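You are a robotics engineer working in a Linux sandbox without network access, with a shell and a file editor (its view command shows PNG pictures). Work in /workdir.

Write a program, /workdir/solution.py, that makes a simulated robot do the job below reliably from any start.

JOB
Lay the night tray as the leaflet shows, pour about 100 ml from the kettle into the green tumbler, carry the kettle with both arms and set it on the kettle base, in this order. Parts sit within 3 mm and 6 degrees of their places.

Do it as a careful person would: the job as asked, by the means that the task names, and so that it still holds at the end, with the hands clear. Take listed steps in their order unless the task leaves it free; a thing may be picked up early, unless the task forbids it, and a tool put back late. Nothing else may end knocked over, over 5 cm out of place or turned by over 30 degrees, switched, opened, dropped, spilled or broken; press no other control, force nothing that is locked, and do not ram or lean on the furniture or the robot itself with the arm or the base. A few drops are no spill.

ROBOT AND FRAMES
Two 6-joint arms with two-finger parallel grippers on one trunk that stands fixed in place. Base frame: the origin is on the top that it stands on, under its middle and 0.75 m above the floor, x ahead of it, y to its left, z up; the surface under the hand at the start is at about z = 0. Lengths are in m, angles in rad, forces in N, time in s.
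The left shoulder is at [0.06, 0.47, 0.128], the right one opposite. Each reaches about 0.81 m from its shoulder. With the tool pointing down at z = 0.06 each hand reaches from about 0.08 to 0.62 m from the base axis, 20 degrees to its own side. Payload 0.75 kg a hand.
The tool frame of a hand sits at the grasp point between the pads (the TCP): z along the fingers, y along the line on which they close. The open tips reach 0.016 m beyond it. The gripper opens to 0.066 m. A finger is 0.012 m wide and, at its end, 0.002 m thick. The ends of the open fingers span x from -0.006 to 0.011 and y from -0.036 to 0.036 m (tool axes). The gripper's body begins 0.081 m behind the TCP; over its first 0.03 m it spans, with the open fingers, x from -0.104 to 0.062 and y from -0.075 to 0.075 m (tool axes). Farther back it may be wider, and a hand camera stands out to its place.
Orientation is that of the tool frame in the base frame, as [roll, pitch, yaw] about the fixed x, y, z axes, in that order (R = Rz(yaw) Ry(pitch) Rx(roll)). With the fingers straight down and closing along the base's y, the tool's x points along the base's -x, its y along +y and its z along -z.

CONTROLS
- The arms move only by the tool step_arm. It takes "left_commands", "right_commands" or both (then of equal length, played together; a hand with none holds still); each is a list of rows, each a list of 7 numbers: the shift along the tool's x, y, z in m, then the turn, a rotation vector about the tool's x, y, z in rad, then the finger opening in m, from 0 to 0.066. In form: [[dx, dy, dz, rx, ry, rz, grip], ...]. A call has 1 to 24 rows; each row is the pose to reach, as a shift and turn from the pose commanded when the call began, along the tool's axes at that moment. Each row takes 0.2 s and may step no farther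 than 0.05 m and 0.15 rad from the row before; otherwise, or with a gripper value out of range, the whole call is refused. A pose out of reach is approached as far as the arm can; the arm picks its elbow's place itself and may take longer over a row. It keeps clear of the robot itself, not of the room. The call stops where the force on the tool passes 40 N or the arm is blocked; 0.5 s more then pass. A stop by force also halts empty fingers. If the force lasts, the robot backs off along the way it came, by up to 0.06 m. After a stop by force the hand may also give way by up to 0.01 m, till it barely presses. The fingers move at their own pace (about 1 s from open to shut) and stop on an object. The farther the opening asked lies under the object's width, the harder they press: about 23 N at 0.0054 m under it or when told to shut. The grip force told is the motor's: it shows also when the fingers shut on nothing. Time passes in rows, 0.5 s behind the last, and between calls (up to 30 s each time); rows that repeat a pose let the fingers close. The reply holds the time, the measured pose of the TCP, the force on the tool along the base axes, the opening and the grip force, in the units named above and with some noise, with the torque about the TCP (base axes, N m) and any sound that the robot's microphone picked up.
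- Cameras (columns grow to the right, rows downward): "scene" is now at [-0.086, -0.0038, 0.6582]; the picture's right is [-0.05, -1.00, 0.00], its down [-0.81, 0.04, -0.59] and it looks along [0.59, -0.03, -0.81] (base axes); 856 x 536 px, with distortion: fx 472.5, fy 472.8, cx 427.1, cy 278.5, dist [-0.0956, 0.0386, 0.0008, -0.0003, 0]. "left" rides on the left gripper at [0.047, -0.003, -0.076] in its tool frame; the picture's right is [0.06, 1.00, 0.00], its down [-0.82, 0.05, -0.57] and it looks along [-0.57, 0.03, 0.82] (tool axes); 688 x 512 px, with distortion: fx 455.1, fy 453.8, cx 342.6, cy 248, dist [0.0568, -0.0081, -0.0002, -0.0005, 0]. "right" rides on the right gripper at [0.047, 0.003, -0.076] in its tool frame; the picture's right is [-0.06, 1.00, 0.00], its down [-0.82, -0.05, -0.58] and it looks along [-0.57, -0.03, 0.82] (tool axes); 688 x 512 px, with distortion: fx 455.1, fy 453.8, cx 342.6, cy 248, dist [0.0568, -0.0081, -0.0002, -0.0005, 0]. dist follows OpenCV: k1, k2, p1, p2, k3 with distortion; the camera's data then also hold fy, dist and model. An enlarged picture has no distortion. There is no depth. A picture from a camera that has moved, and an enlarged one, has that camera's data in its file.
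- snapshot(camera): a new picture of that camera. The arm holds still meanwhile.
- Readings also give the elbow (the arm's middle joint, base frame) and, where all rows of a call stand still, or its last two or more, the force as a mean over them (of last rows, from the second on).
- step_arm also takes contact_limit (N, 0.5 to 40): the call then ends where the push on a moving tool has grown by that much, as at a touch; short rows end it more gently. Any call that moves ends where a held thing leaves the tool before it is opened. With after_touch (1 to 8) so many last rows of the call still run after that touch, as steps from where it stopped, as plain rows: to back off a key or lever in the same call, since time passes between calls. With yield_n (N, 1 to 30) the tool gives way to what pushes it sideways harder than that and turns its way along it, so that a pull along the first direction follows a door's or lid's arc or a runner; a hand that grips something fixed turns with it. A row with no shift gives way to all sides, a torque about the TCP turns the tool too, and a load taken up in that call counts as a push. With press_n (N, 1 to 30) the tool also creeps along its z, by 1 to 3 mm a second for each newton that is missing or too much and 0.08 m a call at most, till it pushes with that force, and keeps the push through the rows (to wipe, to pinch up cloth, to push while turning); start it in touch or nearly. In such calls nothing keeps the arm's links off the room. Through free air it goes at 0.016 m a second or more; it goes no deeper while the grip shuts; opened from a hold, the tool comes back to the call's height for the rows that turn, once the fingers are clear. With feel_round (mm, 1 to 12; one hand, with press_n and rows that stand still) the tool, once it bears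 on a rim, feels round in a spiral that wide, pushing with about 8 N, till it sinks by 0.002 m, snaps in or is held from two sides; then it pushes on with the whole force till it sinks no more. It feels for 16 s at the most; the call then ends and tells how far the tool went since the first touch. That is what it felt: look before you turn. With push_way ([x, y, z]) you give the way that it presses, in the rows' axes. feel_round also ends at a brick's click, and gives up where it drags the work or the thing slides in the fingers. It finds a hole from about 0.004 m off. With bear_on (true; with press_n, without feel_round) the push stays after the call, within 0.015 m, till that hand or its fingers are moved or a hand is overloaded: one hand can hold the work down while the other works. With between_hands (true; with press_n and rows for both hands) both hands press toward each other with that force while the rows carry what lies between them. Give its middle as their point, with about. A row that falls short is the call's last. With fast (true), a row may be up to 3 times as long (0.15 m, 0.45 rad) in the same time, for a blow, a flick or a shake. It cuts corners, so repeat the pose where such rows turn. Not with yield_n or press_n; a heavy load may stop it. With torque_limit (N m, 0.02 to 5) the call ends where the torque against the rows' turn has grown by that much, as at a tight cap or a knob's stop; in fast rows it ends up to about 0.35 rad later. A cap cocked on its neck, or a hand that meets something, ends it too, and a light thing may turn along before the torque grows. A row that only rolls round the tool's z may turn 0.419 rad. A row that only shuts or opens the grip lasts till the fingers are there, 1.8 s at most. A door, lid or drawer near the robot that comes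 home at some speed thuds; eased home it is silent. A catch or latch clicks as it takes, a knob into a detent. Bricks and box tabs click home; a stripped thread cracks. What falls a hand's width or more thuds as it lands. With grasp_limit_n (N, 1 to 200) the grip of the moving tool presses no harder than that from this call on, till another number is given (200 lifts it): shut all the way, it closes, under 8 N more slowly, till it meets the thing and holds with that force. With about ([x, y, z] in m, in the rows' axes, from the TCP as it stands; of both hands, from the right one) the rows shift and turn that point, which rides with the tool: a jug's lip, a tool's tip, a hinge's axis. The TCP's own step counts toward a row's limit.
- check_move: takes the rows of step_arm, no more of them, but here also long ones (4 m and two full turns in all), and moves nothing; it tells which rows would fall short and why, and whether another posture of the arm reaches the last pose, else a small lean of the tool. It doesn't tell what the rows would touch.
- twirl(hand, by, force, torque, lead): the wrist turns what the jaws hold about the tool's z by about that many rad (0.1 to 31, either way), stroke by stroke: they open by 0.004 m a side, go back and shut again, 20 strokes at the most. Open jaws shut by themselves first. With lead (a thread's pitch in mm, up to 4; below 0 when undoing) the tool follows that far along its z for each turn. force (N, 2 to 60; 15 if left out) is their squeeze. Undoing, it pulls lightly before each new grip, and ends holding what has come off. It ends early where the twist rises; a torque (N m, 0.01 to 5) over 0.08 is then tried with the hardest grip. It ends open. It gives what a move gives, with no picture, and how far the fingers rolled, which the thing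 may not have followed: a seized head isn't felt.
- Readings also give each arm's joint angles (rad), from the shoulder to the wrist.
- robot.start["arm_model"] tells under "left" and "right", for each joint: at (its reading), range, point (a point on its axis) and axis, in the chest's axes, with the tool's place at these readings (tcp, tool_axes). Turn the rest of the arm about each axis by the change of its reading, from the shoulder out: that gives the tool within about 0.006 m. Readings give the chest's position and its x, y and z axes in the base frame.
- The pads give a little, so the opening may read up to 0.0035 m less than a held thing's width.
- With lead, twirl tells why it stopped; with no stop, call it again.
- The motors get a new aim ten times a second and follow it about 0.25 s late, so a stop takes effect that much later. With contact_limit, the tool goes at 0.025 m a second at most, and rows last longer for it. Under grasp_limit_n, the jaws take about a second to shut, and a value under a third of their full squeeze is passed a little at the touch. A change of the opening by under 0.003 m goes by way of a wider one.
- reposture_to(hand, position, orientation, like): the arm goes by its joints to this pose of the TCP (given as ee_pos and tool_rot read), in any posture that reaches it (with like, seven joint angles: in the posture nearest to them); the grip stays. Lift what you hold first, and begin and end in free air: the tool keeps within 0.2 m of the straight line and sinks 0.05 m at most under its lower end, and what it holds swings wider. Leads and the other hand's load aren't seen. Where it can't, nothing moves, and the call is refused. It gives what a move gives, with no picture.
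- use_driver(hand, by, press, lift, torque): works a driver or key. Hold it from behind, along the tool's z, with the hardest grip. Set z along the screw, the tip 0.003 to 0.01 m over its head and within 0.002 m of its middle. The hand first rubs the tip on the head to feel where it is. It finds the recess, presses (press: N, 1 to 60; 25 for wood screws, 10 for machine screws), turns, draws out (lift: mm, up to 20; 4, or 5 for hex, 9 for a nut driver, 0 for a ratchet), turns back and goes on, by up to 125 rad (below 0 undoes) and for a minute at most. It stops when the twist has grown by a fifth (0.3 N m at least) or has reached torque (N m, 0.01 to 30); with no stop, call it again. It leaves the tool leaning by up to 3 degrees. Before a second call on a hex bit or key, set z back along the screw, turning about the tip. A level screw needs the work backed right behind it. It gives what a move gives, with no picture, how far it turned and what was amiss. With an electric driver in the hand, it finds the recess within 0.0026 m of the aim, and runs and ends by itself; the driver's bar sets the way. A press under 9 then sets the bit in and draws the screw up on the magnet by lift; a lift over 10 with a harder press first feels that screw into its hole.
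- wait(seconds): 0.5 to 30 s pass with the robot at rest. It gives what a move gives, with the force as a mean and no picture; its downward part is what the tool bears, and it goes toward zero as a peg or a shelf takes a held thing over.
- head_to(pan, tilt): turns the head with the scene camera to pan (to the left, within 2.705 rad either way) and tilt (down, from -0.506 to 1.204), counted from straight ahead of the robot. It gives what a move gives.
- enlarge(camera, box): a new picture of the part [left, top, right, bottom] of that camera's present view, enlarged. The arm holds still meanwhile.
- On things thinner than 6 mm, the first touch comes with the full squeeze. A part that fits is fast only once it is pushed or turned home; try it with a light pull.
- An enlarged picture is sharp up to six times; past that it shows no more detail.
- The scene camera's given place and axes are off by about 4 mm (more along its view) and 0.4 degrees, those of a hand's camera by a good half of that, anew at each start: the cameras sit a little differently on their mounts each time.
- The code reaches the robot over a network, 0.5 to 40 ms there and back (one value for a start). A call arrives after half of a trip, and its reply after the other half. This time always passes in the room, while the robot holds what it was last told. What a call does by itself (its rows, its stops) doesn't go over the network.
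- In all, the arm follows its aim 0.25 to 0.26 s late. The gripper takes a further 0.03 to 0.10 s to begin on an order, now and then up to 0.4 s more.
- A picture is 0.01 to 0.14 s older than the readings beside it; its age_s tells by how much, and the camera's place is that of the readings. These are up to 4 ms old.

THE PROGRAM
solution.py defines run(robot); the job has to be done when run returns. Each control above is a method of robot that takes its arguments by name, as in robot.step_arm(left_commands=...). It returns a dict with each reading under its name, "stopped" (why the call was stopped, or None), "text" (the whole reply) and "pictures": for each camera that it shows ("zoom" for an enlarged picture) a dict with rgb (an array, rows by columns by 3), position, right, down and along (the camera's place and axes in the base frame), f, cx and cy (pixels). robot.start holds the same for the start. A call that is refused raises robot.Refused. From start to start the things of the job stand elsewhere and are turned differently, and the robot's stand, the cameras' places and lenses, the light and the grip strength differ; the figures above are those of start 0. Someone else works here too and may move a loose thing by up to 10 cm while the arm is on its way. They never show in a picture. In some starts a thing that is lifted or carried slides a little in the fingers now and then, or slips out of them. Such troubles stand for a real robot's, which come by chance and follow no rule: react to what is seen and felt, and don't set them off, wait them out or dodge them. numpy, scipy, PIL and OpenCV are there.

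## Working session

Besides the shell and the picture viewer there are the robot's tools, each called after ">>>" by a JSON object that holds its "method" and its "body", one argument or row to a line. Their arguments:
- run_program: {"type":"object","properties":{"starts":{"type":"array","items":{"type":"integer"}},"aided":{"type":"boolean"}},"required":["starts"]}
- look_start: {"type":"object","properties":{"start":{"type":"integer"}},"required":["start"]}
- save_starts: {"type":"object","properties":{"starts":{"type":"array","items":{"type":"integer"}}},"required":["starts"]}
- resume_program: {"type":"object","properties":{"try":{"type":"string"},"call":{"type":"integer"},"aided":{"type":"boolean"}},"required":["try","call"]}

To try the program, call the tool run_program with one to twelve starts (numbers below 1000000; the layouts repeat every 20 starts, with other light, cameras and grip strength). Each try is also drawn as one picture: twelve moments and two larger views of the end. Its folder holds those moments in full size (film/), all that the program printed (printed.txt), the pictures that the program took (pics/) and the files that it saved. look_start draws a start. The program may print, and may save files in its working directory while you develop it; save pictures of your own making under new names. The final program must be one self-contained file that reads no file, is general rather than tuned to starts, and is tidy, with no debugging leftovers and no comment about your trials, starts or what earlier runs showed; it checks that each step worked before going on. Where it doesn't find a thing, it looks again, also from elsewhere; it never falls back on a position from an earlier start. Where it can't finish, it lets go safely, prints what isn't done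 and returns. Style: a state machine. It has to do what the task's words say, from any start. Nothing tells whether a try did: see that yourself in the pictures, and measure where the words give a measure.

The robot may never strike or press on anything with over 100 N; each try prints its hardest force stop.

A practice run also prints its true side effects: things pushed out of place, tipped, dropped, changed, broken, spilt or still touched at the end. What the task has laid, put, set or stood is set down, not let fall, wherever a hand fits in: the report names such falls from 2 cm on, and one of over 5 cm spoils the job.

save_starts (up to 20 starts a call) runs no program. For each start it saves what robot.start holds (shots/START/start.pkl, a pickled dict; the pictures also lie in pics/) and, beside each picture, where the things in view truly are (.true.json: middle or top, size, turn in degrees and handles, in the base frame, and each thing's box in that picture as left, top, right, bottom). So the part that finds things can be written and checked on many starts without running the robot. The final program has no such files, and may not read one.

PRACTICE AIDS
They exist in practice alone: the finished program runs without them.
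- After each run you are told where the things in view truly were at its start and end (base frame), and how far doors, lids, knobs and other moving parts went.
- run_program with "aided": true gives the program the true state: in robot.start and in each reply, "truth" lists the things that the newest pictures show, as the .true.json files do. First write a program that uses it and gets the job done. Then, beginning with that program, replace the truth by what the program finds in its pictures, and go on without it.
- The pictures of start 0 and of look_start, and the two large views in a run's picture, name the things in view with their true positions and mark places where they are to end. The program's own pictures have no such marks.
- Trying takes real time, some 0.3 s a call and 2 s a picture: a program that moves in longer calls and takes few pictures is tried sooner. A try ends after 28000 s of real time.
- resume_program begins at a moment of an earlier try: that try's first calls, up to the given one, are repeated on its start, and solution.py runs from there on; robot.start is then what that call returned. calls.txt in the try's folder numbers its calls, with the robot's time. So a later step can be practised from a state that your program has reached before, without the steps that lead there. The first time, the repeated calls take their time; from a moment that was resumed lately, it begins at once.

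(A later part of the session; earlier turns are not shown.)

```bash
cd /workdir && ls -la . src dev && wc -l src/*.py
```

```text
.:
total 80
drwxr-xr-x  9 agent agent  4096 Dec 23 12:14 .
drwxr-xr-x 22 root  root   4096 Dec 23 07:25 ..
-rw-r--r--  1 agent agent    43 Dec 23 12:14 .gitignore
drwxr-xr-x  2 agent agent  4096 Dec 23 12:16 dev
-rw-r--r--  1 agent agent   611 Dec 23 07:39 mont.py
drwxr-xr-x  2 agent agent  4096 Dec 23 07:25 pics
drwxr-xr-x 30 agent agent  4096 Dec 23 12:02 runs
drwxr-xr-x 22 agent agent  4096 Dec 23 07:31 shots
-rw-r--r--  1 agent agent 26228 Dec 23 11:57 solution.py
drwxr-xr-x  2 agent agent  4096 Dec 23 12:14 src
drwxr-xr-x  3 agent agent  4096 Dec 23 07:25 start0
drwxr-xr-x  2 agent agent  4096 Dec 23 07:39 v

dev:
total 232
drwxr-xr-x 2 agent agent  4096 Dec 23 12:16 .
drwxr-xr-x 9 agent agent  4096 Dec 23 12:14 ..
-rw-r--r-- 1 agent agent  4897 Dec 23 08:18 base.py
-rw-r--r-- 1 agent agent 81937 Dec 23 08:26 cal.pkl
-rw-r--r-- 1 agent agent  2098 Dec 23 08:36 cal9.py
-rw-r--r-- 1 agent agent   645 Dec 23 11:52 crop.py
-rw-r--r-- 1 agent agent  2123 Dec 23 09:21 dbg.py
-rw-r--r-- 1 agent agent  1375 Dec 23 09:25 dry.py
-rw-r--r-- 1 agent agent  1003 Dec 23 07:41 e1.py
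-rw-r--r-- 1 agent agent  1777 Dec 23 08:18 e2.py
-rw-r--r-- 1 agent agent  2828 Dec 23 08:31 e3.py
-rw-r--r-- 1 agent agent  5503 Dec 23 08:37 e4.py
-rw-r--r-- 1 agent agent  5325 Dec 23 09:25 e5.py
-rw-r--r-- 1 agent agent  2302 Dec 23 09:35 e6.py
-rw-r--r-- 1 agent agent   561 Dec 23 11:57 e7.py
-rw-r--r-- 1 agent agent  1615 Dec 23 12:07 lib.py
-rw-r--r-- 1 agent agent  7766 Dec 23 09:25 old_kettle.py
-rw-r--r-- 1 agent agent   643 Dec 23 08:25 show.py
-rw-r--r-- 1 agent agent 16820 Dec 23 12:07 t1.pkl
-rw-r--r-- 1 agent agent  2174 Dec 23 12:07 t1.py
-rw-r--r-- 1 agent agent  2707 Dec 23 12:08 t2.py
-rw-r--r-- 1 agent agent 22849 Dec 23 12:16 t3.pkl
-rw-r--r-- 1 agent agent  1756 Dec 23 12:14 t3.py
-rw-r--r-- 1 agent agent  5129 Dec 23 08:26 vis.py

src:
total 64
drwxr-xr-x 2 agent agent  4096 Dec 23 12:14 .
drwxr-xr-x 9 agent agent  4096 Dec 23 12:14 ..
-rw-r--r-- 1 agent agent  5247 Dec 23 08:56 a_geometry.py
-rw-r--r-- 1 agent agent 11866 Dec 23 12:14 b_robot.py
-rw-r--r-- 1 agent agent  6474 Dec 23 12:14 c_shapes.py
-rw-r--r-- 1 agent agent  9787 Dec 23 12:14 d_vision.py
-rw-r--r-- 1 agent agent  5285 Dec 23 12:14 e_things.py
-rw-r--r-- 1 agent agent  5543 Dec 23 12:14 f_eyes.py
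  179 src/a_geometry.py
  245 src/b_robot.py
  116 src/c_shapes.py
  167 src/d_vision.py
   88 src/e_things.py
  109 src/f_eyes.py
  904 total
```

```bash
cd /workdir && cat src/a_geometry.py src/b_robot.py
```

```text
"""Lay the night tray, pour 100 ml into its tumbler and set the kettle back with both arms.

Poses are 4 x 4 matrices in the base frame, and most geometry takes whole arrays of them.
"""
import itertools
import math

import cv2
import numpy as np
from scipy.spatial.transform import Rotation

MM = 1e-3
DEG = math.pi / 180
X, Y, Z = np.eye(3)


class Trouble(Exception):
    """A step did not work out."""


# ---------------------------------------------------------------------------------- geometry

def mm(*values):
    return np.array(values, float) * MM


def norm(v):
    return np.linalg.norm(v, axis=-1)


def unit(v):
    return v / (norm(v)[..., None] + 1e-12)


def dot(a, b):
    return (a * b).sum(-1)


def wrap(angle):
    return (angle + math.pi) % (2 * math.pi) - math.pi


def heading(v):
    return np.arctan2(v[..., 1], v[..., 0])


def shift(p):
    p = np.asarray(p, float)
    pose = np.tile(np.eye(4), p.shape[:-1] + (1, 1))
    pose[..., :3, 3] = p
    return pose


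def spin(axis, angle=1.0):
    """The pose that turns by the rotation vector axis * angle."""
    v = np.asarray(axis, float) * np.asarray(angle, float)[..., None]
    pose = shift(np.zeros(v.shape))
    pose[..., :3, :3] = Rotation.from_rotvec(v.reshape(-1, 3)).as_matrix().reshape(v.shape + (3,))
    return pose


def frame(origin, z, y):
    """The pose with this z axis and a y axis as near to y as can be."""
    z = unit(np.asarray(z, float))
    x = unit(np.cross(y, z))
    pose = shift(origin + 0 * x)
    pose[..., :3, :3] = np.stack([x, np.cross(z, x), z + 0 * x], -1)
    return pose


def origin(pose):
    return pose[..., :3, 3]


def turning(pose):
    """The pose without its shift."""
    return shift(-origin(pose)) @ pose


def inverse(pose):
    return np.swapaxes(turning(pose), -1, -2) @ shift(-origin(pose))


def about(point, motion):
    return shift(point) @ motion @ shift(-np.asarray(point))


def turned(pose, vectors):
    return vectors @ np.swapaxes(pose[..., :3, :3], -1, -2)


def placed(pose, points):
    points = np.asarray(points, float)
    return turned(pose, points) + (origin(pose) if points.ndim == 1 else origin(pose)[..., None, :])


def twist(x):
    """The pose of a shift x[:3] and a rotation vector x[3:]."""
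    return shift(x[..., :3]) @ spin(x[..., 3:])


def untwist(pose):
    turn = Rotation.from_matrix(pose[..., :3, :3].reshape(-1, 3, 3)).as_rotvec()
    return np.concatenate([origin(pose), turn.reshape(origin(pose).shape)], -1)


def between(a, b, count):
    """Poses on the straight way from a (left out) to b."""
    share = np.arange(1, count + 1) / count
    way = untwist(inverse(a) @ b)
    return a @ twist(share[:, None] * way)


def lean(pose):
    return np.arccos(np.clip(pose[..., 2, 2], -1, 1))


def levelled(pose):
    """The pose turned the short way until its z points up."""
    return shift(origin(pose)) @ spin(unit(np.cross(pose[..., :3, 2], Z)), lean(pose)) @ turning(pose)


def circle(count):
    angle = (np.arange(count) + 0.5) * 2 * math.pi / count
    return np.stack([np.cos(angle), np.sin(angle), 0 * angle], -1)


def lattice(low, high, spacing):
    """Points on the faces of a box."""
    axes = [np.linspace(a, b, 1 + max(1, math.ceil((b - a) / spacing))) for a, b in zip(low, high)]
    points = np.array(list(itertools.product(*axes)))
    return points[((points == low) | (points == high)).any(1)]


class Solid:
    """A box, or the upright cylinder that fills it."""

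    def __init__(self, low, high, is_round=False, pose=np.eye(4)):
        self.low, self.high, self.is_round, self.pose = np.array(low), np.array(high), is_round, pose

    def at(self, pose):
        return Solid(self.low, self.high, self.is_round, pose @ self.pose)

    def distance(self, points):
        half = (self.high - self.low) / 2
        local = np.abs(placed(inverse(self.pose), points) - self.low - half)
        if self.is_round:
            beyond = [np.hypot(local[..., 0], local[..., 1]) - half[0], local[..., 2] - half[2]]
        else:
            beyond = [local[..., k] - half[k] for k in range(3)]
        outside = np.sqrt(sum(np.maximum(b, 0) ** 2 for b in beyond))
        return outside + np.minimum(np.maximum.reduce(beyond), 0)

    def points(self, spacing=1.0):
        if not self.is_round:
            return placed(self.pose, lattice(self.low, self.high, spacing))
        half = (self.high - self.low) / 2
        heights = np.linspace(-half[2], half[2], 1 + math.ceil(2 * half[2] / spacing))
        rings = circle(20) * half[0] + heights[:, None, None] * Z
        return placed(self.pose, rings.reshape(-1, 3) + self.low + half)


def block(length, width, bottom, top, x=0, y=0):
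    """A box from measures in mm."""
    return Solid(mm(x - length / 2, y - width / 2, bottom), mm(x + length / 2, y + width / 2, top))


def drum(radius, bottom, top):
    """A cylinder from measures in mm."""
    return Solid(mm(-radius, -radius, bottom), mm(radius, radius, top), True)


def clearance(points, solids, radii=0.0):
    """The least distance from each set of balls to the solids."""
    least = np.full(points.shape[:-2], 1.0)
    for solid in solids:
        least = np.minimum(least, (solid.distance(points) - radii).min(-1))
    return least


# ---------------------------------------------------------------------------------- the arms

UPPER_ARM, FOREARM, HAND = mm(59.55, 0, 300), 0.3, 0.1997
REACH = 0.594
JOINT_LOW = np.array([-2.0, -1.1, 0.25, -2.85, 0.22, -2.85])
JOINT_HIGH = np.array([2.0, 1.18, 2.75, 2.85, 2.14, 2.85])
OPEN = 0.066

# A joint rests off its aim by its give times its load, and trails it by its drag.
GIVE = mm(6.3, 2.3, 1.6, 14, 10, 70)
DRAG = mm(0.8, 4.5, 1.2, 1.2, 1.5, 1.0)
DRAG_BY_LOAD = mm(0.5, 1.2, 0.8, 1, 1, 0)

# Cuts through a finger in mm: z, least x, greatest x, inner y and outer y beyond the half opening.
FINGER = np.array([(16, -4, 9, 0, 2), (5, -8, 11, 1, 7), (-6, -12, 13, 2, 13), (-19, -18, 16, 3, 20),
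                   (-34, -25, 19, 5, 26), (-52, -33, 28, 7, 28), (-77, -33, 28, 7, 28)]) * MM
HAND_SOLIDS = [block(68, 150, -103, -77, x=-4), block(20, 20, -98, -78, x=53),
               block(82, 56, -142, -98, x=-79)]
HAND_POINTS = np.vstack([solid.points(0.03) for solid in HAND_SOLIDS])
TRUNK = [drum(22, 0, 700), drum(45, 0, 30)] + [
    solid.at(shift([0.06, y, 0])) for y in (-0.47, 0.47) for solid in (drum(115, 0, 20), drum(65, 0, 160))]


def fingers(opening):
    """Corner points of both fingers in the tool frame, as [finger, cut, corner]."""
    z, x0, x1, inner, outer = FINGER.T
    one = np.stack([np.stack([x, y + opening / 2, z], -1) for x in (x0, x1) for y in (inner, outer)], 1)
    return np.stack([one, one * [1, -1, 1]])


def camera_pose(picture):
    """The camera's frame: x to the right, y downward and z along its view."""
    return frame(np.array(picture["position"]), picture["along"], picture["down"])


def ideal_links(q):
    """The frames of the six joints and of the tool, seen from the shoulder."""
    waist = spin(Z, q[..., 0])
    upper = waist @ spin(Y, q[..., 1])
    fore = upper @ shift(UPPER_ARM) @ spin(Y, q[..., 2] - math.pi / 2)
    rolled = fore @ shift(FOREARM * X) @ spin(X, q[..., 3])
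    bent = rolled @ spin(Y, q[..., 4])
    hand = bent @ spin(X, q[..., 5])
    tool = hand @ shift(HAND * X) @ spin(Y, math.pi / 2)
    return np.stack([waist, upper, fore, rolled, bent, hand, tool], -3)


def ideal_joints(tool):
    """The joint angles that bring the tool there (wrist bent downward), and the arm's stretch."""
    wrist = origin(tool) - HAND * tool[..., :3, 2]
    upper, stretch = norm(UPPER_ARM), norm(wrist)
    crook = math.atan2(UPPER_ARM[0], UPPER_ARM[2])
    at_shoulder = np.arccos(np.clip((upper ** 2 + stretch ** 2 - FOREARM ** 2) / (2 * upper * stretch), -1, 1))
    at_elbow = np.arccos(np.clip((upper ** 2 + FOREARM ** 2 - stretch ** 2) / (2 * upper * FOREARM), -1, 1))
    q0 = heading(wrist)
    q1 = np.arccos(wrist[..., 2] / stretch) - at_shoulder - crook
    q2 = math.pi - at_elbow + crook
    m = spin(Y, math.pi / 2 - q1 - q2) @ spin(Z, -q0) @ tool @ spin(Y, -math.pi / 2)
    return np.stack([q0, q1, q2, np.arctan2(m[..., 1, 0], -m[..., 2, 0]), np.arccos(np.clip(m[..., 0, 0], -1, 1)),
                     np.arctan2(m[..., 0, 1], m[..., 0, 2])], -1), stretch


class Arm:
    """One arm: what its motors read, where it truly is, and what it was last told."""

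    def __init__(self, side):
        self.side = side
        self.sign = 1 if side == "right" else -1
        self.shoulder = shift([0.06, -0.47 * self.sign, 0.128])
        self.errors = np.zeros(18)  # of the joints' zeros, of the arm's mount and of its camera's mount
        self.q = self.reading = self.mount = self.told = self.aim = None
        self.way = np.ones(6)
        self.trim = np.zeros(6)
        self.load = np.zeros(3)
        self.grip = self.width = OPEN
        self.squeeze = 0.0

    def read(self, reply):
        angles = np.array(reply[self.side + "_joint angles"])
        self.q = angles[[0, 1, 3, 4, 5, 6]] * [self.sign, 1, 1, self.sign, 1, self.sign]
        self.refine(shift(reply[self.side + "_ee_pos"]) @ spin(
            Rotation.from_euler("xyz", reply[self.side + "_tool_rot"]).as_rotvec()))
        self.width = reply[self.side + "_grip_width"]
        self.squeeze = reply[self.side + "_gripper_force"]

    def refine(self, reading):
        """The tool's pose is read more finely than the joints."""
        self.reading = reading
        exact = ideal_joints(inverse(self.shoulder) @ reading)[0]
        if np.abs(exact - self.q).max() < 0.03:
            self.q = exact

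    def ideal_tool(self, q):
        return self.shoulder @ ideal_links(q)[..., 6, :, :]

    def links(self, q, errors=None):
        errors = self.errors if errors is None else errors
        return self.shoulder @ twist(errors[6:12]) @ ideal_links(q + errors[:6])

    def tool(self, q=None):
        return self.links(self.q if q is None else q)[..., 6, :, :]

    def camera(self, q, errors=None):
        errors = self.errors if errors is None else errors
        return self.links(q, errors)[..., 6, :, :] @ self.mount @ twist(errors[12:])

    def solids(self):
        """The arm as it stands, from the fingers to the upper arm."""
        links = self.links(self.q)
        shoulder, elbow, wrist, tip = origin(links)[[0, 2, 3, 6]]
        limbs = [drum(38, 0, norm(b - a) / MM).at(frame(a, b - a, links[0, :3, 1]))
                 for a, b in ((wrist, (wrist + tip) / 2), (elbow, wrist), (shoulder, elbow))]
        return [solid.at(links[6]) for solid in [block(60, 122, -77, 16)] + HAND_SOLIDS] + limbs

    def hulls(self):
        """Sets of points whose convex hulls cover the arm."""
        tips = placed(self.tool(), fingers(self.width).reshape(-1, 3)).reshape(2, -1, 3)
        return [*tips] + [solid.points() for solid in self.solids()[1:]]

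    def solve(self, tool):
        """Joint readings for true tool poses, and how far (rad) they keep from the arm's limits."""
        q, stretch = ideal_joints(inverse(self.shoulder @ twist(self.errors[6:12])) @ tool)
        q = q - self.errors[:6]
        room = np.minimum(q - JOINT_LOW, JOINT_HIGH - q).min(-1)
        elbow_out = -np.sin(q[..., 1] + 0.2) * np.sin(q[..., 0]) * self.sign * 0.3
        return q, np.minimum.reduce([room, (REACH - stretch) * 10, (0.09 - elbow_out) * 10])

    def limbs(self, q):
        """Balls that fill the wrist, the forearm and the upper arm."""
        links = self.links(q)
        shoulder, elbow, wrist, tip = (origin(links[..., k, :, :])[..., None, :] for k in (0, 2, 3, 6))
        points = [a + (b - a) * np.linspace(start, end, count)[:, None] for a, b, start, end, count in
                  ((wrist, tip, 0, 0.36, 3), (elbow, wrist, 0, 0.88, 8), (shoulder, elbow, 0.55, 0.85, 3))]
        return np.concatenate(points, -2), np.full(14, 0.04)

    def body(self, q, opening):
        """Balls for all that moves."""
        hand = placed(self.tool(q), np.vstack([fingers(opening).reshape(-1, 3), HAND_POINTS]))
        limbs, radii = self.limbs(q)
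        return np.concatenate([hand, limbs], -2), np.r_[np.zeros(hand.shape[-2]), radii]

    def torques(self, q):
        """What the arm's weight and its load put on each joint."""
        links = self.links(q)
        at = origin(links)
        axes = np.array([links[k, :3, axis] for k, axis in enumerate((2, 1, 1, 0, 1, 0))])
        torque = dot(np.cross(at[6] - at[:6], self.load), axes)
        for start, end, share, weight, joints in ((1, 2, 0.74, 7.8, 2), (2, 3, 0.49, 10.9, 3), (3, 6, 0.52, 11, 5)):
            middle = at[start] + share * (at[end] - at[start])
            torque[:joints] += dot(np.cross(middle - at[:joints], -weight * Z), axes[:joints])
        return torque

    def command(self, q):
        """The pose to ask for so that the soft joints go on to q."""
        moved = np.abs(q - self.aim) > 0.0015
        self.way = np.where(moved, np.sign(q - self.aim), self.way)
        self.aim = np.where(moved, q, self.aim)
        torque = self.torques(q)
        return self.ideal_tool(q + self.trim - GIVE * torque + self.way * (DRAG + DRAG_BY_LOAD * np.abs(torque)))

    def line(self, tool, step, start=None):
        """Joint readings along the straight way to a tool pose, in steps of about this length."""
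        start = self.tool(self.aim) if start is None else start
        way = untwist(inverse(start) @ tool)
        count = max(1, math.ceil(max(norm(way[:3]), 0.2 * norm(way[3:])) / step))
        q, room = self.solve(between(start, tool, count))
        if room.min() < -0.1:
            raise Trouble(f"the {self.side} arm cannot reach along that line")
        return list(q)


class Rig:
    """Moves the arms along lists of joint readings."""

    def __init__(self, robot):
        self.robot = robot
        self.left, self.right = self.arms = Arm("left"), Arm("right")
        self.take(robot.start)
        for arm in self.arms:
            arm.told, arm.aim = arm.reading, arm.q
            arm.mount = inverse(arm.reading) @ camera_pose(robot.start["pictures"][arm.side])

    def take(self, reply):
        self.reply = reply
        for arm in self.arms:
            arm.read(reply)

    def wait(self, seconds):
        self.take(self.robot.wait(seconds=seconds))

    def reposture(self, arm, q):
        """Goes by the joints; afterwards the commanded pose is known exactly."""
        pose = arm.ideal_tool(q)
        like = np.insert(q * [arm.sign, 1, 1, arm.sign, 1, arm.sign], 2, 0.0)
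        self.take(self.robot.reposture_to(
            hand=arm.side, position=origin(pose).tolist(), like=like.tolist(),
            orientation=Rotation.from_matrix(pose[:3, :3]).as_euler("xyz").tolist()))
        arm.told, arm.aim = pose, q

    def play(self, paths, **options):
        """Runs {arm: list of joint readings}, one a row; the lists are equally long."""
        arms = list(paths)
        poses = [[arm.told for arm in arms]]
        for step in zip(*paths.values()):
            targets = [arm.command(q) for arm, q in zip(arms, step)]
            ways = untwist(inverse(np.array(poses[-1])) @ np.array(targets))
            count = 1 + int(max(norm(ways[:, :3]).max() / 0.048, norm(ways[:, 3:]).max() / 0.14))
            poses += zip(*(between(a, b, count) for a, b in zip(poses[-1], targets)))
        poses = np.array(poses[1:])
        for part in np.array_split(poses, math.ceil(len(poses) / 24)):
            rows = {}
            for k, arm in enumerate(arms):
                steps = untwist(inverse(arm.told) @ part[:, k])
                rows[arm.side + "_commands"] = np.c_[steps, np.full(len(steps), arm.grip)].tolist()
                arm.told = part[-1, k]
            self.take(self.robot.step_arm(**rows, **options))
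            if self.reply["stopped"]:
                for arm in arms:
                    arm.told, arm.aim = arm.reading, arm.q
                raise Trouble(self.reply["stopped"])

    def slide(self, arm, tool, step=0.012, **options):
        """Moves the tool straight to a pose."""
        self.play({arm: arm.line(tool, step)}, **options)

    def swing(self, goals):
        """Moves {arm: joint readings} evenly by the joints, starting and ending gently."""
        span = max(np.abs((q - arm.aim) * [1.6, 1.6, 1.2, 0.8, 0.9, 0.7]).max() for arm, q in goals.items())
        share = np.linspace(0, 1, 3 + int(span / 0.075))[1:]
        share -= 0.12 * np.sin(2 * math.pi * share)
        self.play({arm: [arm.aim + s * (q - arm.aim) for s in share] for arm, q in goals.items()})

    def set_grip(self, arms, opening, **options):
        """Moves only the fingers, and waits till they are there."""
        for arm in arms:
            arm.grip = opening
        rows = {arm.side + "_commands": [[0, 0, 0, 0, 0, 0, opening]] * 3 for arm in arms}
        self.take(self.robot.step_arm(**rows, **options))
        for _ in range(4):
            before = [arm.width for arm in arms]
            self.wait(0.5)
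            if max(abs(arm.width - width) for arm, width in zip(arms, before)) < 0.0006:
                break
```

```bash
cd /workdir && cat src/c_shapes.py src/d_vision.py
```

```text
# ---------------------------------------------------------------------------------- shapes

class Shape:
    """The edges of a body, as rows: place, way, the normals of both faces, length, and 1 for a line
    that shows wherever it is in sight or 0 for one that shows only as part of the outline."""

    def __init__(self, *rows):
        rows = np.vstack(rows)
        self.points, self.ways, self.first, self.second = (rows[:, k:k + 3] for k in (0, 3, 6, 9))
        self.lengths, self.drawn = rows[:, 12], rows[:, 13] > 0
        self.middle = (self.points.min(0) + self.points.max(0)) / 2
        self.size = norm(self.points - self.middle).max()

    def shown(self, eye):
        """Which edge points show from this place."""
        sight = unit(eye - self.points)
        first, second = dot(self.first, sight), dot(self.second, sight)
        return np.flatnonzero((first * second < 0) | (self.drawn & (np.maximum(first, second) > 0.15)))


def edge(start, end, first, second, drawn=True, spacing=3 * MM):
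    count = max(1, round(norm(end - start) / spacing))
    places = start + (np.arange(count)[:, None] + 0.5) / count * (end - start)
    return np.c_[places, np.tile(np.r_[unit(end - start), first, second, norm(end - start) / count, drawn], (count, 1))]


def moved(rows, pose):
    return np.c_[placed(pose, rows[:, :3]), turned(pose, rows[:, 3:12].reshape(-1, 3)).reshape(-1, 9), rows[:, 12:]]


def oblong(length, width, x=0, y=0, steps=1):
    """Corners (mm) of a rectangle, and the ways they move as it swells; with steps it swells round."""
    corners = np.array([(x + a * length / 2, y + b * width / 2, 0) for a, b in ((1, 1), (-1, 1), (-1, -1), (1, -1))])
    if steps == 1:
        return corners, circle(4) * math.sqrt(2)
    angle = (np.arange(4)[:, None] + np.linspace(0, 1, steps)).ravel() * math.pi / 2
    return np.repeat(corners, steps, 0), np.stack([np.cos(angle), np.sin(angle), 0 * angle], -1)


def disc(x=0, y=0):
    return np.tile([x, y, 0.0], (48, 1)), circle(48)


def skin(rings, drawn, spacing=3 * MM, is_recess=False):
    """The edges of a surface that joins rings of corner points."""
    around = np.roll(rings, -1, 1) - rings
    faces = unit(np.cross(around[:-1] + around[1:], np.diff(rings, axis=0)))
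    axes = unit(np.cross(rings, around).sum(1))[:, None] + 0 * rings
    layers = [axes[0], *faces, faces[-1]] if is_recess else [-axes[0], *faces, axes[-1]]
    rows = []
    for j, k in np.ndindex(rings.shape[:2]):
        rows.append(edge(rings[j, k], rings[j, k] + around[j, k], layers[j][k], layers[j + 1][k], drawn[j], spacing))
        if j and not is_recess:
            sides = faces[j - 1, k - 1], faces[j - 1, k]
            rows.append(edge(rings[j - 1, k], rings[j, k], *sides, dot(*sides) < 0.75, spacing))
    return np.vstack(rows)


def loft(outline, profile, spacing=3 * MM):
    """The edges of an outline that is swollen by each (swell, height, drawn) of a profile in turn.
    A profile that runs downward makes a recess."""
    corners, ways = outline
    rings = np.array([corners + swell * ways + z * Z for swell, z, _ in profile]) * MM
    return skin(rings, [drawn for _, _, drawn in profile], spacing, profile[0][1] > profile[-1][1])


def stripe(corners, normal, spacing=3 * MM):
    """A line through corners (mm) on a face."""
    return np.vstack([edge(mm(*a), mm(*b), normal, normal, True, spacing) for a, b in zip(corners, corners[1:])])


def holder_cheek(side):
    """One half of the card holder, without the edges that lie deep in the slot."""
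    section = np.array([(0, 0, 0), (12, 0, 0), (12, 29.8, 0), (3.7, 29.8, 0), (1.6, 26.8, 0), (1.6, 13, 0)])
    rows = loft((section, 0 * section), [(0, -30, 1), (0, 30, 1)])
    rows = moved(rows, spin(Z, math.pi * side) @ frame(np.zeros(3), X, Z))
    x, y, z = np.abs(rows[:, :3]).T / MM
    return rows[(y > 1.7) | (z > 26.7) | ((x > 29.9) & ((z > 13) | (z < 0.1)))]


def handle_rings(course):
    """Oval rings along a course of (x, z, thickness, width) in mm."""
    course = np.array(course) * MM
    middles = np.c_[course[:, 0], 0 * course[:, 0], course[:, 1]]
    oval = np.sign(circle(16)) * np.abs(circle(16)) ** 0.75
    return np.array([placed(frame(middle, way, Y), oval * [thickness / 2, width / 2, 0])
                     for middle, way, (thickness, width) in zip(middles, np.gradient(middles, axis=0), course[:, 2:])])


RECESS = [(0, 15, 1), (0, 5, 1)]
TRAY_SHAPE = Shape(
    loft(oblong(226, 96, steps=5), [(12, 0, 0), (12, 15, 1)], 8 * MM),
    loft(disc(-75, 0), [(27.2, 15, 1), (27.2, 5, 1)]), loft(disc(85, 26), [(20.8, 15, 1), (20.8, 5, 1)]),
    loft(oblong(45.7, 45.7, 8, 24), RECESS, 5 * MM), loft(oblong(61.3, 25.3, 50, -35), RECESS, 5 * MM))
BOARD_SHAPE = Shape(loft(oblong(250, 130, steps=5), [(10, 0, 0), (10, 8, 1)], 8 * MM))
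LEAFLET_SHAPE = Shape(stripe([(-210, -96, 0), (210, -96, 0), (210, 0, 265), (-210, 0, 265), (-210, -96, 0)],
                             unit(mm(0, -265, 96)), 10 * MM))
HOLDER_SHAPE = Shape(holder_cheek(0), holder_cheek(1))
CARD_SHAPE = Shape(loft(oblong(70.3, 2), [(0, 0, 1), (0, 60, 1)]), *(
    stripe([(-x, side, 4), (-x, side, z), (x, side, z), (x, side, 4)], side * Y)
    for side in (-1, 1) for x, z in ((31.8, 55.8), (32.6, 56.6))))
TIN_SHAPE = Shape(loft(oblong(37, 37, steps=4), [(1.5, 0, 0), (3.2, 0.8, 0), (4, 2.5, 0), (4, 52.6, 1), (4, 59.8, 0),
                                                 (3.4, 61.2, 0), (2, 61.8, 0)]))
JAR_SHAPE = Shape(loft(disc(), [(17, 0, 0), (20, 3, 0), (20, 13.2, 1), (20, 27.4, 1), (20, 36, 1), (20, 44.3, 0),
                                (19, 45.3, 1)]))
TUMBLER_SHAPE = Shape(loft(disc(), [(25.5, 0, 0), (26, 0.5, 0), (29.3, 110, 1)]),
                      loft(disc(), [(26.6, 110, 1), (26.6, 109, 1)])[:48])

# The kettle's frame lies on the desk under its axis when it stands on its base; x points to the handle.
KETTLE_WALL = [(78, 17, 0), (78, 24, 1), (76, 60, 0), (70.5, 100, 0), (63, 140, 0), (54, 175, 0), (51, 187, 1),
               (49, 192, 0), (38, 199, 0)]
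HANDLE_COURSE = [(56, 189, 20, 40), (80, 189, 20, 40), (100, 184, 22, 38), (114, 171, 23, 36), (120, 152, 23, 36),
                 (121, 130, 23, 36), (119, 105, 23, 36), (114, 80, 23, 36), (106, 58, 23, 36), (95, 42, 23, 36)]
SPOUT = mm(-77, 0, 179)
KETTLE_SHAPE = Shape(loft(disc(), KETTLE_WALL, 8 * MM), skin(handle_rings(HANDLE_COURSE), [0] * 10, 5 * MM)[16:-16],
                     stripe([(-46, -20, 186), SPOUT / MM, (-46, 20, 186)], Z))
# ---------------------------------------------------------------------------------- pictures

class View:
    """A picture, the pose of its camera, and the parts of it that the robot or anything else hides."""

    def __init__(self, picture, slack=0.0):
        self.rgb = np.asarray(picture["rgb"], np.float32)
        self.focal = np.array([picture["f"], picture.get("fy", picture["f"])])
        self.centre = np.array([picture["cx"], picture["cy"]])
        self.lens = np.array(picture.get("dist", np.zeros(5)), float)
        self.pose = camera_pose(picture)
        self.slack = slack  # how far the camera may be from where it is thought to be
        self.hidden = self.robot = np.zeros(self.rgb.shape[:2], np.uint8)
        self.blurs = {}

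    def project(self, points):
        local = placed(inverse(self.pose), points)
        x, y = (local[..., k] / np.maximum(local[..., 2], 0.005) for k in (0, 1))
        k1, k2, p1, p2, k3 = self.lens
        r = np.minimum(x * x + y * y, 2.0)
        swell = 1 + r * (k1 + r * (k2 + r * k3))
        return np.stack([x * swell + 2 * p1 * x * y + p2 * (r + 2 * x * x),
                         y * swell + 2 * p2 * x * y + p1 * (r + 2 * y * y)], -1) * self.focal + self.centre

    def rays(self, pixels):
        plain = ((np.asarray(pixels, float) - self.centre) / self.focal).reshape(-1, 1, 2)
        plain = cv2.undistortPoints(plain, np.eye(3), self.lens)[:, 0]
        return turned(self.pose, np.c_[plain, np.ones(len(plain))])

    def on_level(self, pixels, z):
        rays, eye = self.rays(pixels), origin(self.pose)
        return eye + rays * (z - eye[2]) / np.minimum(rays[:, 2:], -0.01)

    def grain(self, points):
        """The width of a pixel at these points."""
        return placed(inverse(self.pose), points)[..., 2] / self.focal[0]

    def hide(self, points, margin=0.002):
        """Marks what lies behind the convex hull of the points."""
        points = points[self.grain(points) * self.focal[0] > 0.008]
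        if len(points) > 2:
            hull = cv2.convexHull(self.project(points).clip(-4000, 4000).astype(np.int32))
            cv2.fillConvexPoly(self.hidden, hull, 1)
            cv2.polylines(self.hidden, [hull], True, 1, int(np.clip(2 * margin / self.grain(points).max(), 1, 200)))

    def in_sight(self, pixels):
        u, v = np.rint(pixels).astype(int).T
        height, width = self.hidden.shape
        inside = (u > 2) & (u < width - 3) & (v > 2) & (v < height - 3)
        return inside & (self.hidden[v.clip(0, height - 1), u.clip(0, width - 1)] == 0)

    def sample(self, pixels, blur):
        blur = round(2 * blur) / 2
        if blur not in self.blurs:
            self.blurs[blur] = cv2.GaussianBlur(self.rgb, (0, 0), blur)
        pixels = pixels.astype(np.float32)
        return cv2.remap(self.blurs[blur], pixels[..., 0], pixels[..., 1], cv2.INTER_LINEAR,
                         borderMode=cv2.BORDER_REPLICATE)

    def outline(self, shape, pose):
        """The shape's edge points that face the camera: places, pixels, normals in the picture, lengths."""
        chosen = shape.shown(placed(inverse(pose), origin(self.pose)))
        points = placed(pose, shape.points[chosen])
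        pixels = self.project(points)
        along = (self.project(points + 1e-4 * turned(pose, shape.ways[chosen])) - pixels) / 1e-4
        lengths = shape.lengths[chosen] * np.minimum(norm(along) * self.grain(points), 1)
        return points, pixels, unit(along[:, ::-1] * [-1, 1]), lengths

    def steps(self, pixels, normals, reach):
        """The three clearest steps in colour across each pixel: how far off they are, and how clear (0 to 1)."""
        stride = max(0.5, reach / 16)
        offsets = np.arange(-18, 19) * stride
        across = pixels[:, None] + normals[:, None] * offsets[:, None]
        beside = (normals[:, ::-1] * [-1, 1])[:, None] * max(1.5, 2 * stride)
        colours = sum(self.sample(across + k * beside, max(0.8, 0.8 * stride)) for k in (-1, 0, 1)) / 3
        rise = norm(colours[:, 2:] - colours[:, :-2]) / (2 * math.sqrt(stride))
        before, here, after = rise[:, :-2], rise[:, 1:-1], rise[:, 2:]
        peaks = np.where((here > before) & (here >= after), here, 0)
        exact = offsets[2:-2] + 0.5 * stride * (before - after) / np.minimum(before - 2 * here + after, -1e-6)
        clear = peaks / (colours[:, 2:-2].mean(-1) + 25)
        best = np.argsort(-clear, 1)[:, :3]
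        clear = np.take_along_axis(clear, best, 1)
        return np.take_along_axis(exact, best, 1), clear ** 2 / (clear ** 2 + 0.02 ** 2 + (0.3 * clear[:, :1]) ** 2)


class Match:
    """A shape's pose, fitted to its edges in one view or more.

    spread says how far (m, rad) the pose may lie from the guess, about the shape's middle. Edge points
    under the floor are left out. The first of the reaches is how far edges are sought."""

    def __init__(self, shape, guess, views, spread, reaches=(0.004, 0.002, 0.001), floor=-1.0):
        self.shape, self.pose, self.views, self.floor = shape, guess, views, floor
        self.state = np.zeros(6 + 3 * len(views))
        spreads = np.r_[np.broadcast_to(spread[0], 3), np.broadcast_to(spread[1], 3),
                        np.repeat([view.slack + 1e-6 for view in views], 3)]
        self.prior = np.diag(spreads ** -2.0)
        self.quality, self.seen, self.information = 0.0, 0.0, np.zeros((6, 6))
        for reach in reaches:
            sightings = [self.sight(k, reach) for k in range(len(views))]
            sightings = [sighting for sighting in sightings if sighting]
            if not sightings:
                break
            self.improve(*map(np.concatenate, zip(*sightings)), reach)

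    def sight(self, k, reach):
        """How each edge point in view k moves with the state, and where edges lie across it (m)."""
        view, columns = self.views[k], slice(6 + 3 * k, 9 + 3 * k)
        pose = shift(self.state[columns]) @ self.pose
        outline = view.outline(self.shape, pose)
        keep = view.in_sight(outline[1]) & (outline[0][:, 2] > self.floor) & (view.grain(outline[0]) > 0)
        if keep.sum() < 8:
            return None
        points, pixels, normals, lengths = (values[keep] for values in outline)
        grain = view.grain(points)
        offsets, clear = view.steps(pixels, normals, reach / np.median(grain))
        pull = np.stack([dot(view.project(points + 1e-4 * axis) - pixels, normals) for axis in (X, Y, Z)], -1)
        pull *= grain[:, None] / 1e-4
        slopes = np.zeros((len(points), len(self.state)))
        slopes[:, :3] = slopes[:, columns] = pull
        slopes[:, 3:6] = np.cross(points - placed(pose, self.shape.middle), pull)
        return slopes, offsets * grain[:, None], clear, lengths, np.hypot(0.45 * grain, 0.0002)

    def improve(self, slopes, offsets, clear, lengths, noise, reach):
        change = np.zeros(len(self.state))
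        for width in np.geomspace(0.6 * reach, 0.2 * reach, 7):
            width = np.maximum(width, 1.5 * noise)
            votes = clear / (1 + ((offsets - (slopes @ change)[:, None]) / width[:, None]) ** 2) ** 2
            best = np.arange(len(votes)), votes.argmax(1)
            weights = votes[best] * lengths / 0.006 / np.maximum(noise, 0.3 * width) ** 2
            normal = slopes.T @ (slopes * weights[:, None])
            change = np.linalg.solve(normal + self.prior, slopes.T @ (weights * offsets[best]) - self.prior @ self.state)
        self.state += change
        self.pose = about(placed(self.pose, self.shape.middle), twist(change[:6])) @ self.pose
        self.information = normal[:6, :6]
        misses = (offsets - (slopes @ change)[:, None]) / (2.5 * noise[:, None])
        self.seen = lengths.sum()
        self.quality = (clear * np.exp(-misses ** 2)).max(1) @ lengths / self.seen


def search(view, shape, poses, reach, floor=-1.0):
    """Slides each pose at its height to where its edges fit the picture best; gives the poses, best first."""
    grain = float(view.grain(placed(poses[0], shape.middle)))
    scale = min(1.0, grain / max(0.0012, shape.size / 45))
    small = cv2.resize(view.rgb, None, fx=scale, fy=scale, interpolation=cv2.INTER_AREA)
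    small = cv2.GaussianBlur(np.log(small + 25), (0, 0), 0.7)
    du, dv = (cv2.Sobel(small, -1, *order, scale=0.125) for order in ((1, 0), (0, 1)))
    hidden = cv2.resize(view.hidden, small.shape[1::-1], interpolation=cv2.INTER_NEAREST) > 0
    whole, maps = (du ** 2 + dv ** 2).sum(-1), []
    for angle in np.arange(8) * math.pi / 8:
        part = ((du * math.cos(angle) + dv * math.sin(angle)) ** 2).sum(-1)
        clear = (part / (whole + 0.03 ** 2)) ** 2
        clear = cv2.GaussianBlur(clear, (0, 0), 1.0) - 0.5 * cv2.blur(clear, (15, 15))
        maps.append(np.where(hidden, 0.1, clear))
    span = math.ceil(reach * scale / grain)
    padded = np.pad(np.array(maps, np.float32), [(0, 0)] + 2 * [(2 * span + 1, 2 * span + 1)], constant_values=0.1)
    windows = np.lib.stride_tricks.sliding_window_view(padded, (2 * span + 1, 2 * span + 1), (1, 2))
    found = []
    for pose in poses:
        points, pixels, normals, lengths = view.outline(shape, pose)
        u, v = (np.rint((pixels + 0.5) * scale - 0.5).astype(int) + span + 1).clip(0, np.array(windows.shape[2:0:-1]) - 1).T
        lengths = lengths * (points[:, 2] > floor)
        scores = np.tensordot(lengths / lengths.sum(), windows[np.rint(heading(normals) * 8 / math.pi).astype(int) % 8, v, u], 1)
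        slide = (np.array(np.unravel_index(scores.argmax(), scores.shape))[::-1] - span) / scale
        middle = placed(pose, shape.middle)
        found.append((scores.max(), shift(view.on_level(view.project(middle) + slide, middle[2])[0] - middle) @ pose))
    return [pose for _, pose in sorted(found, key=lambda pair: -pair[0])]
```

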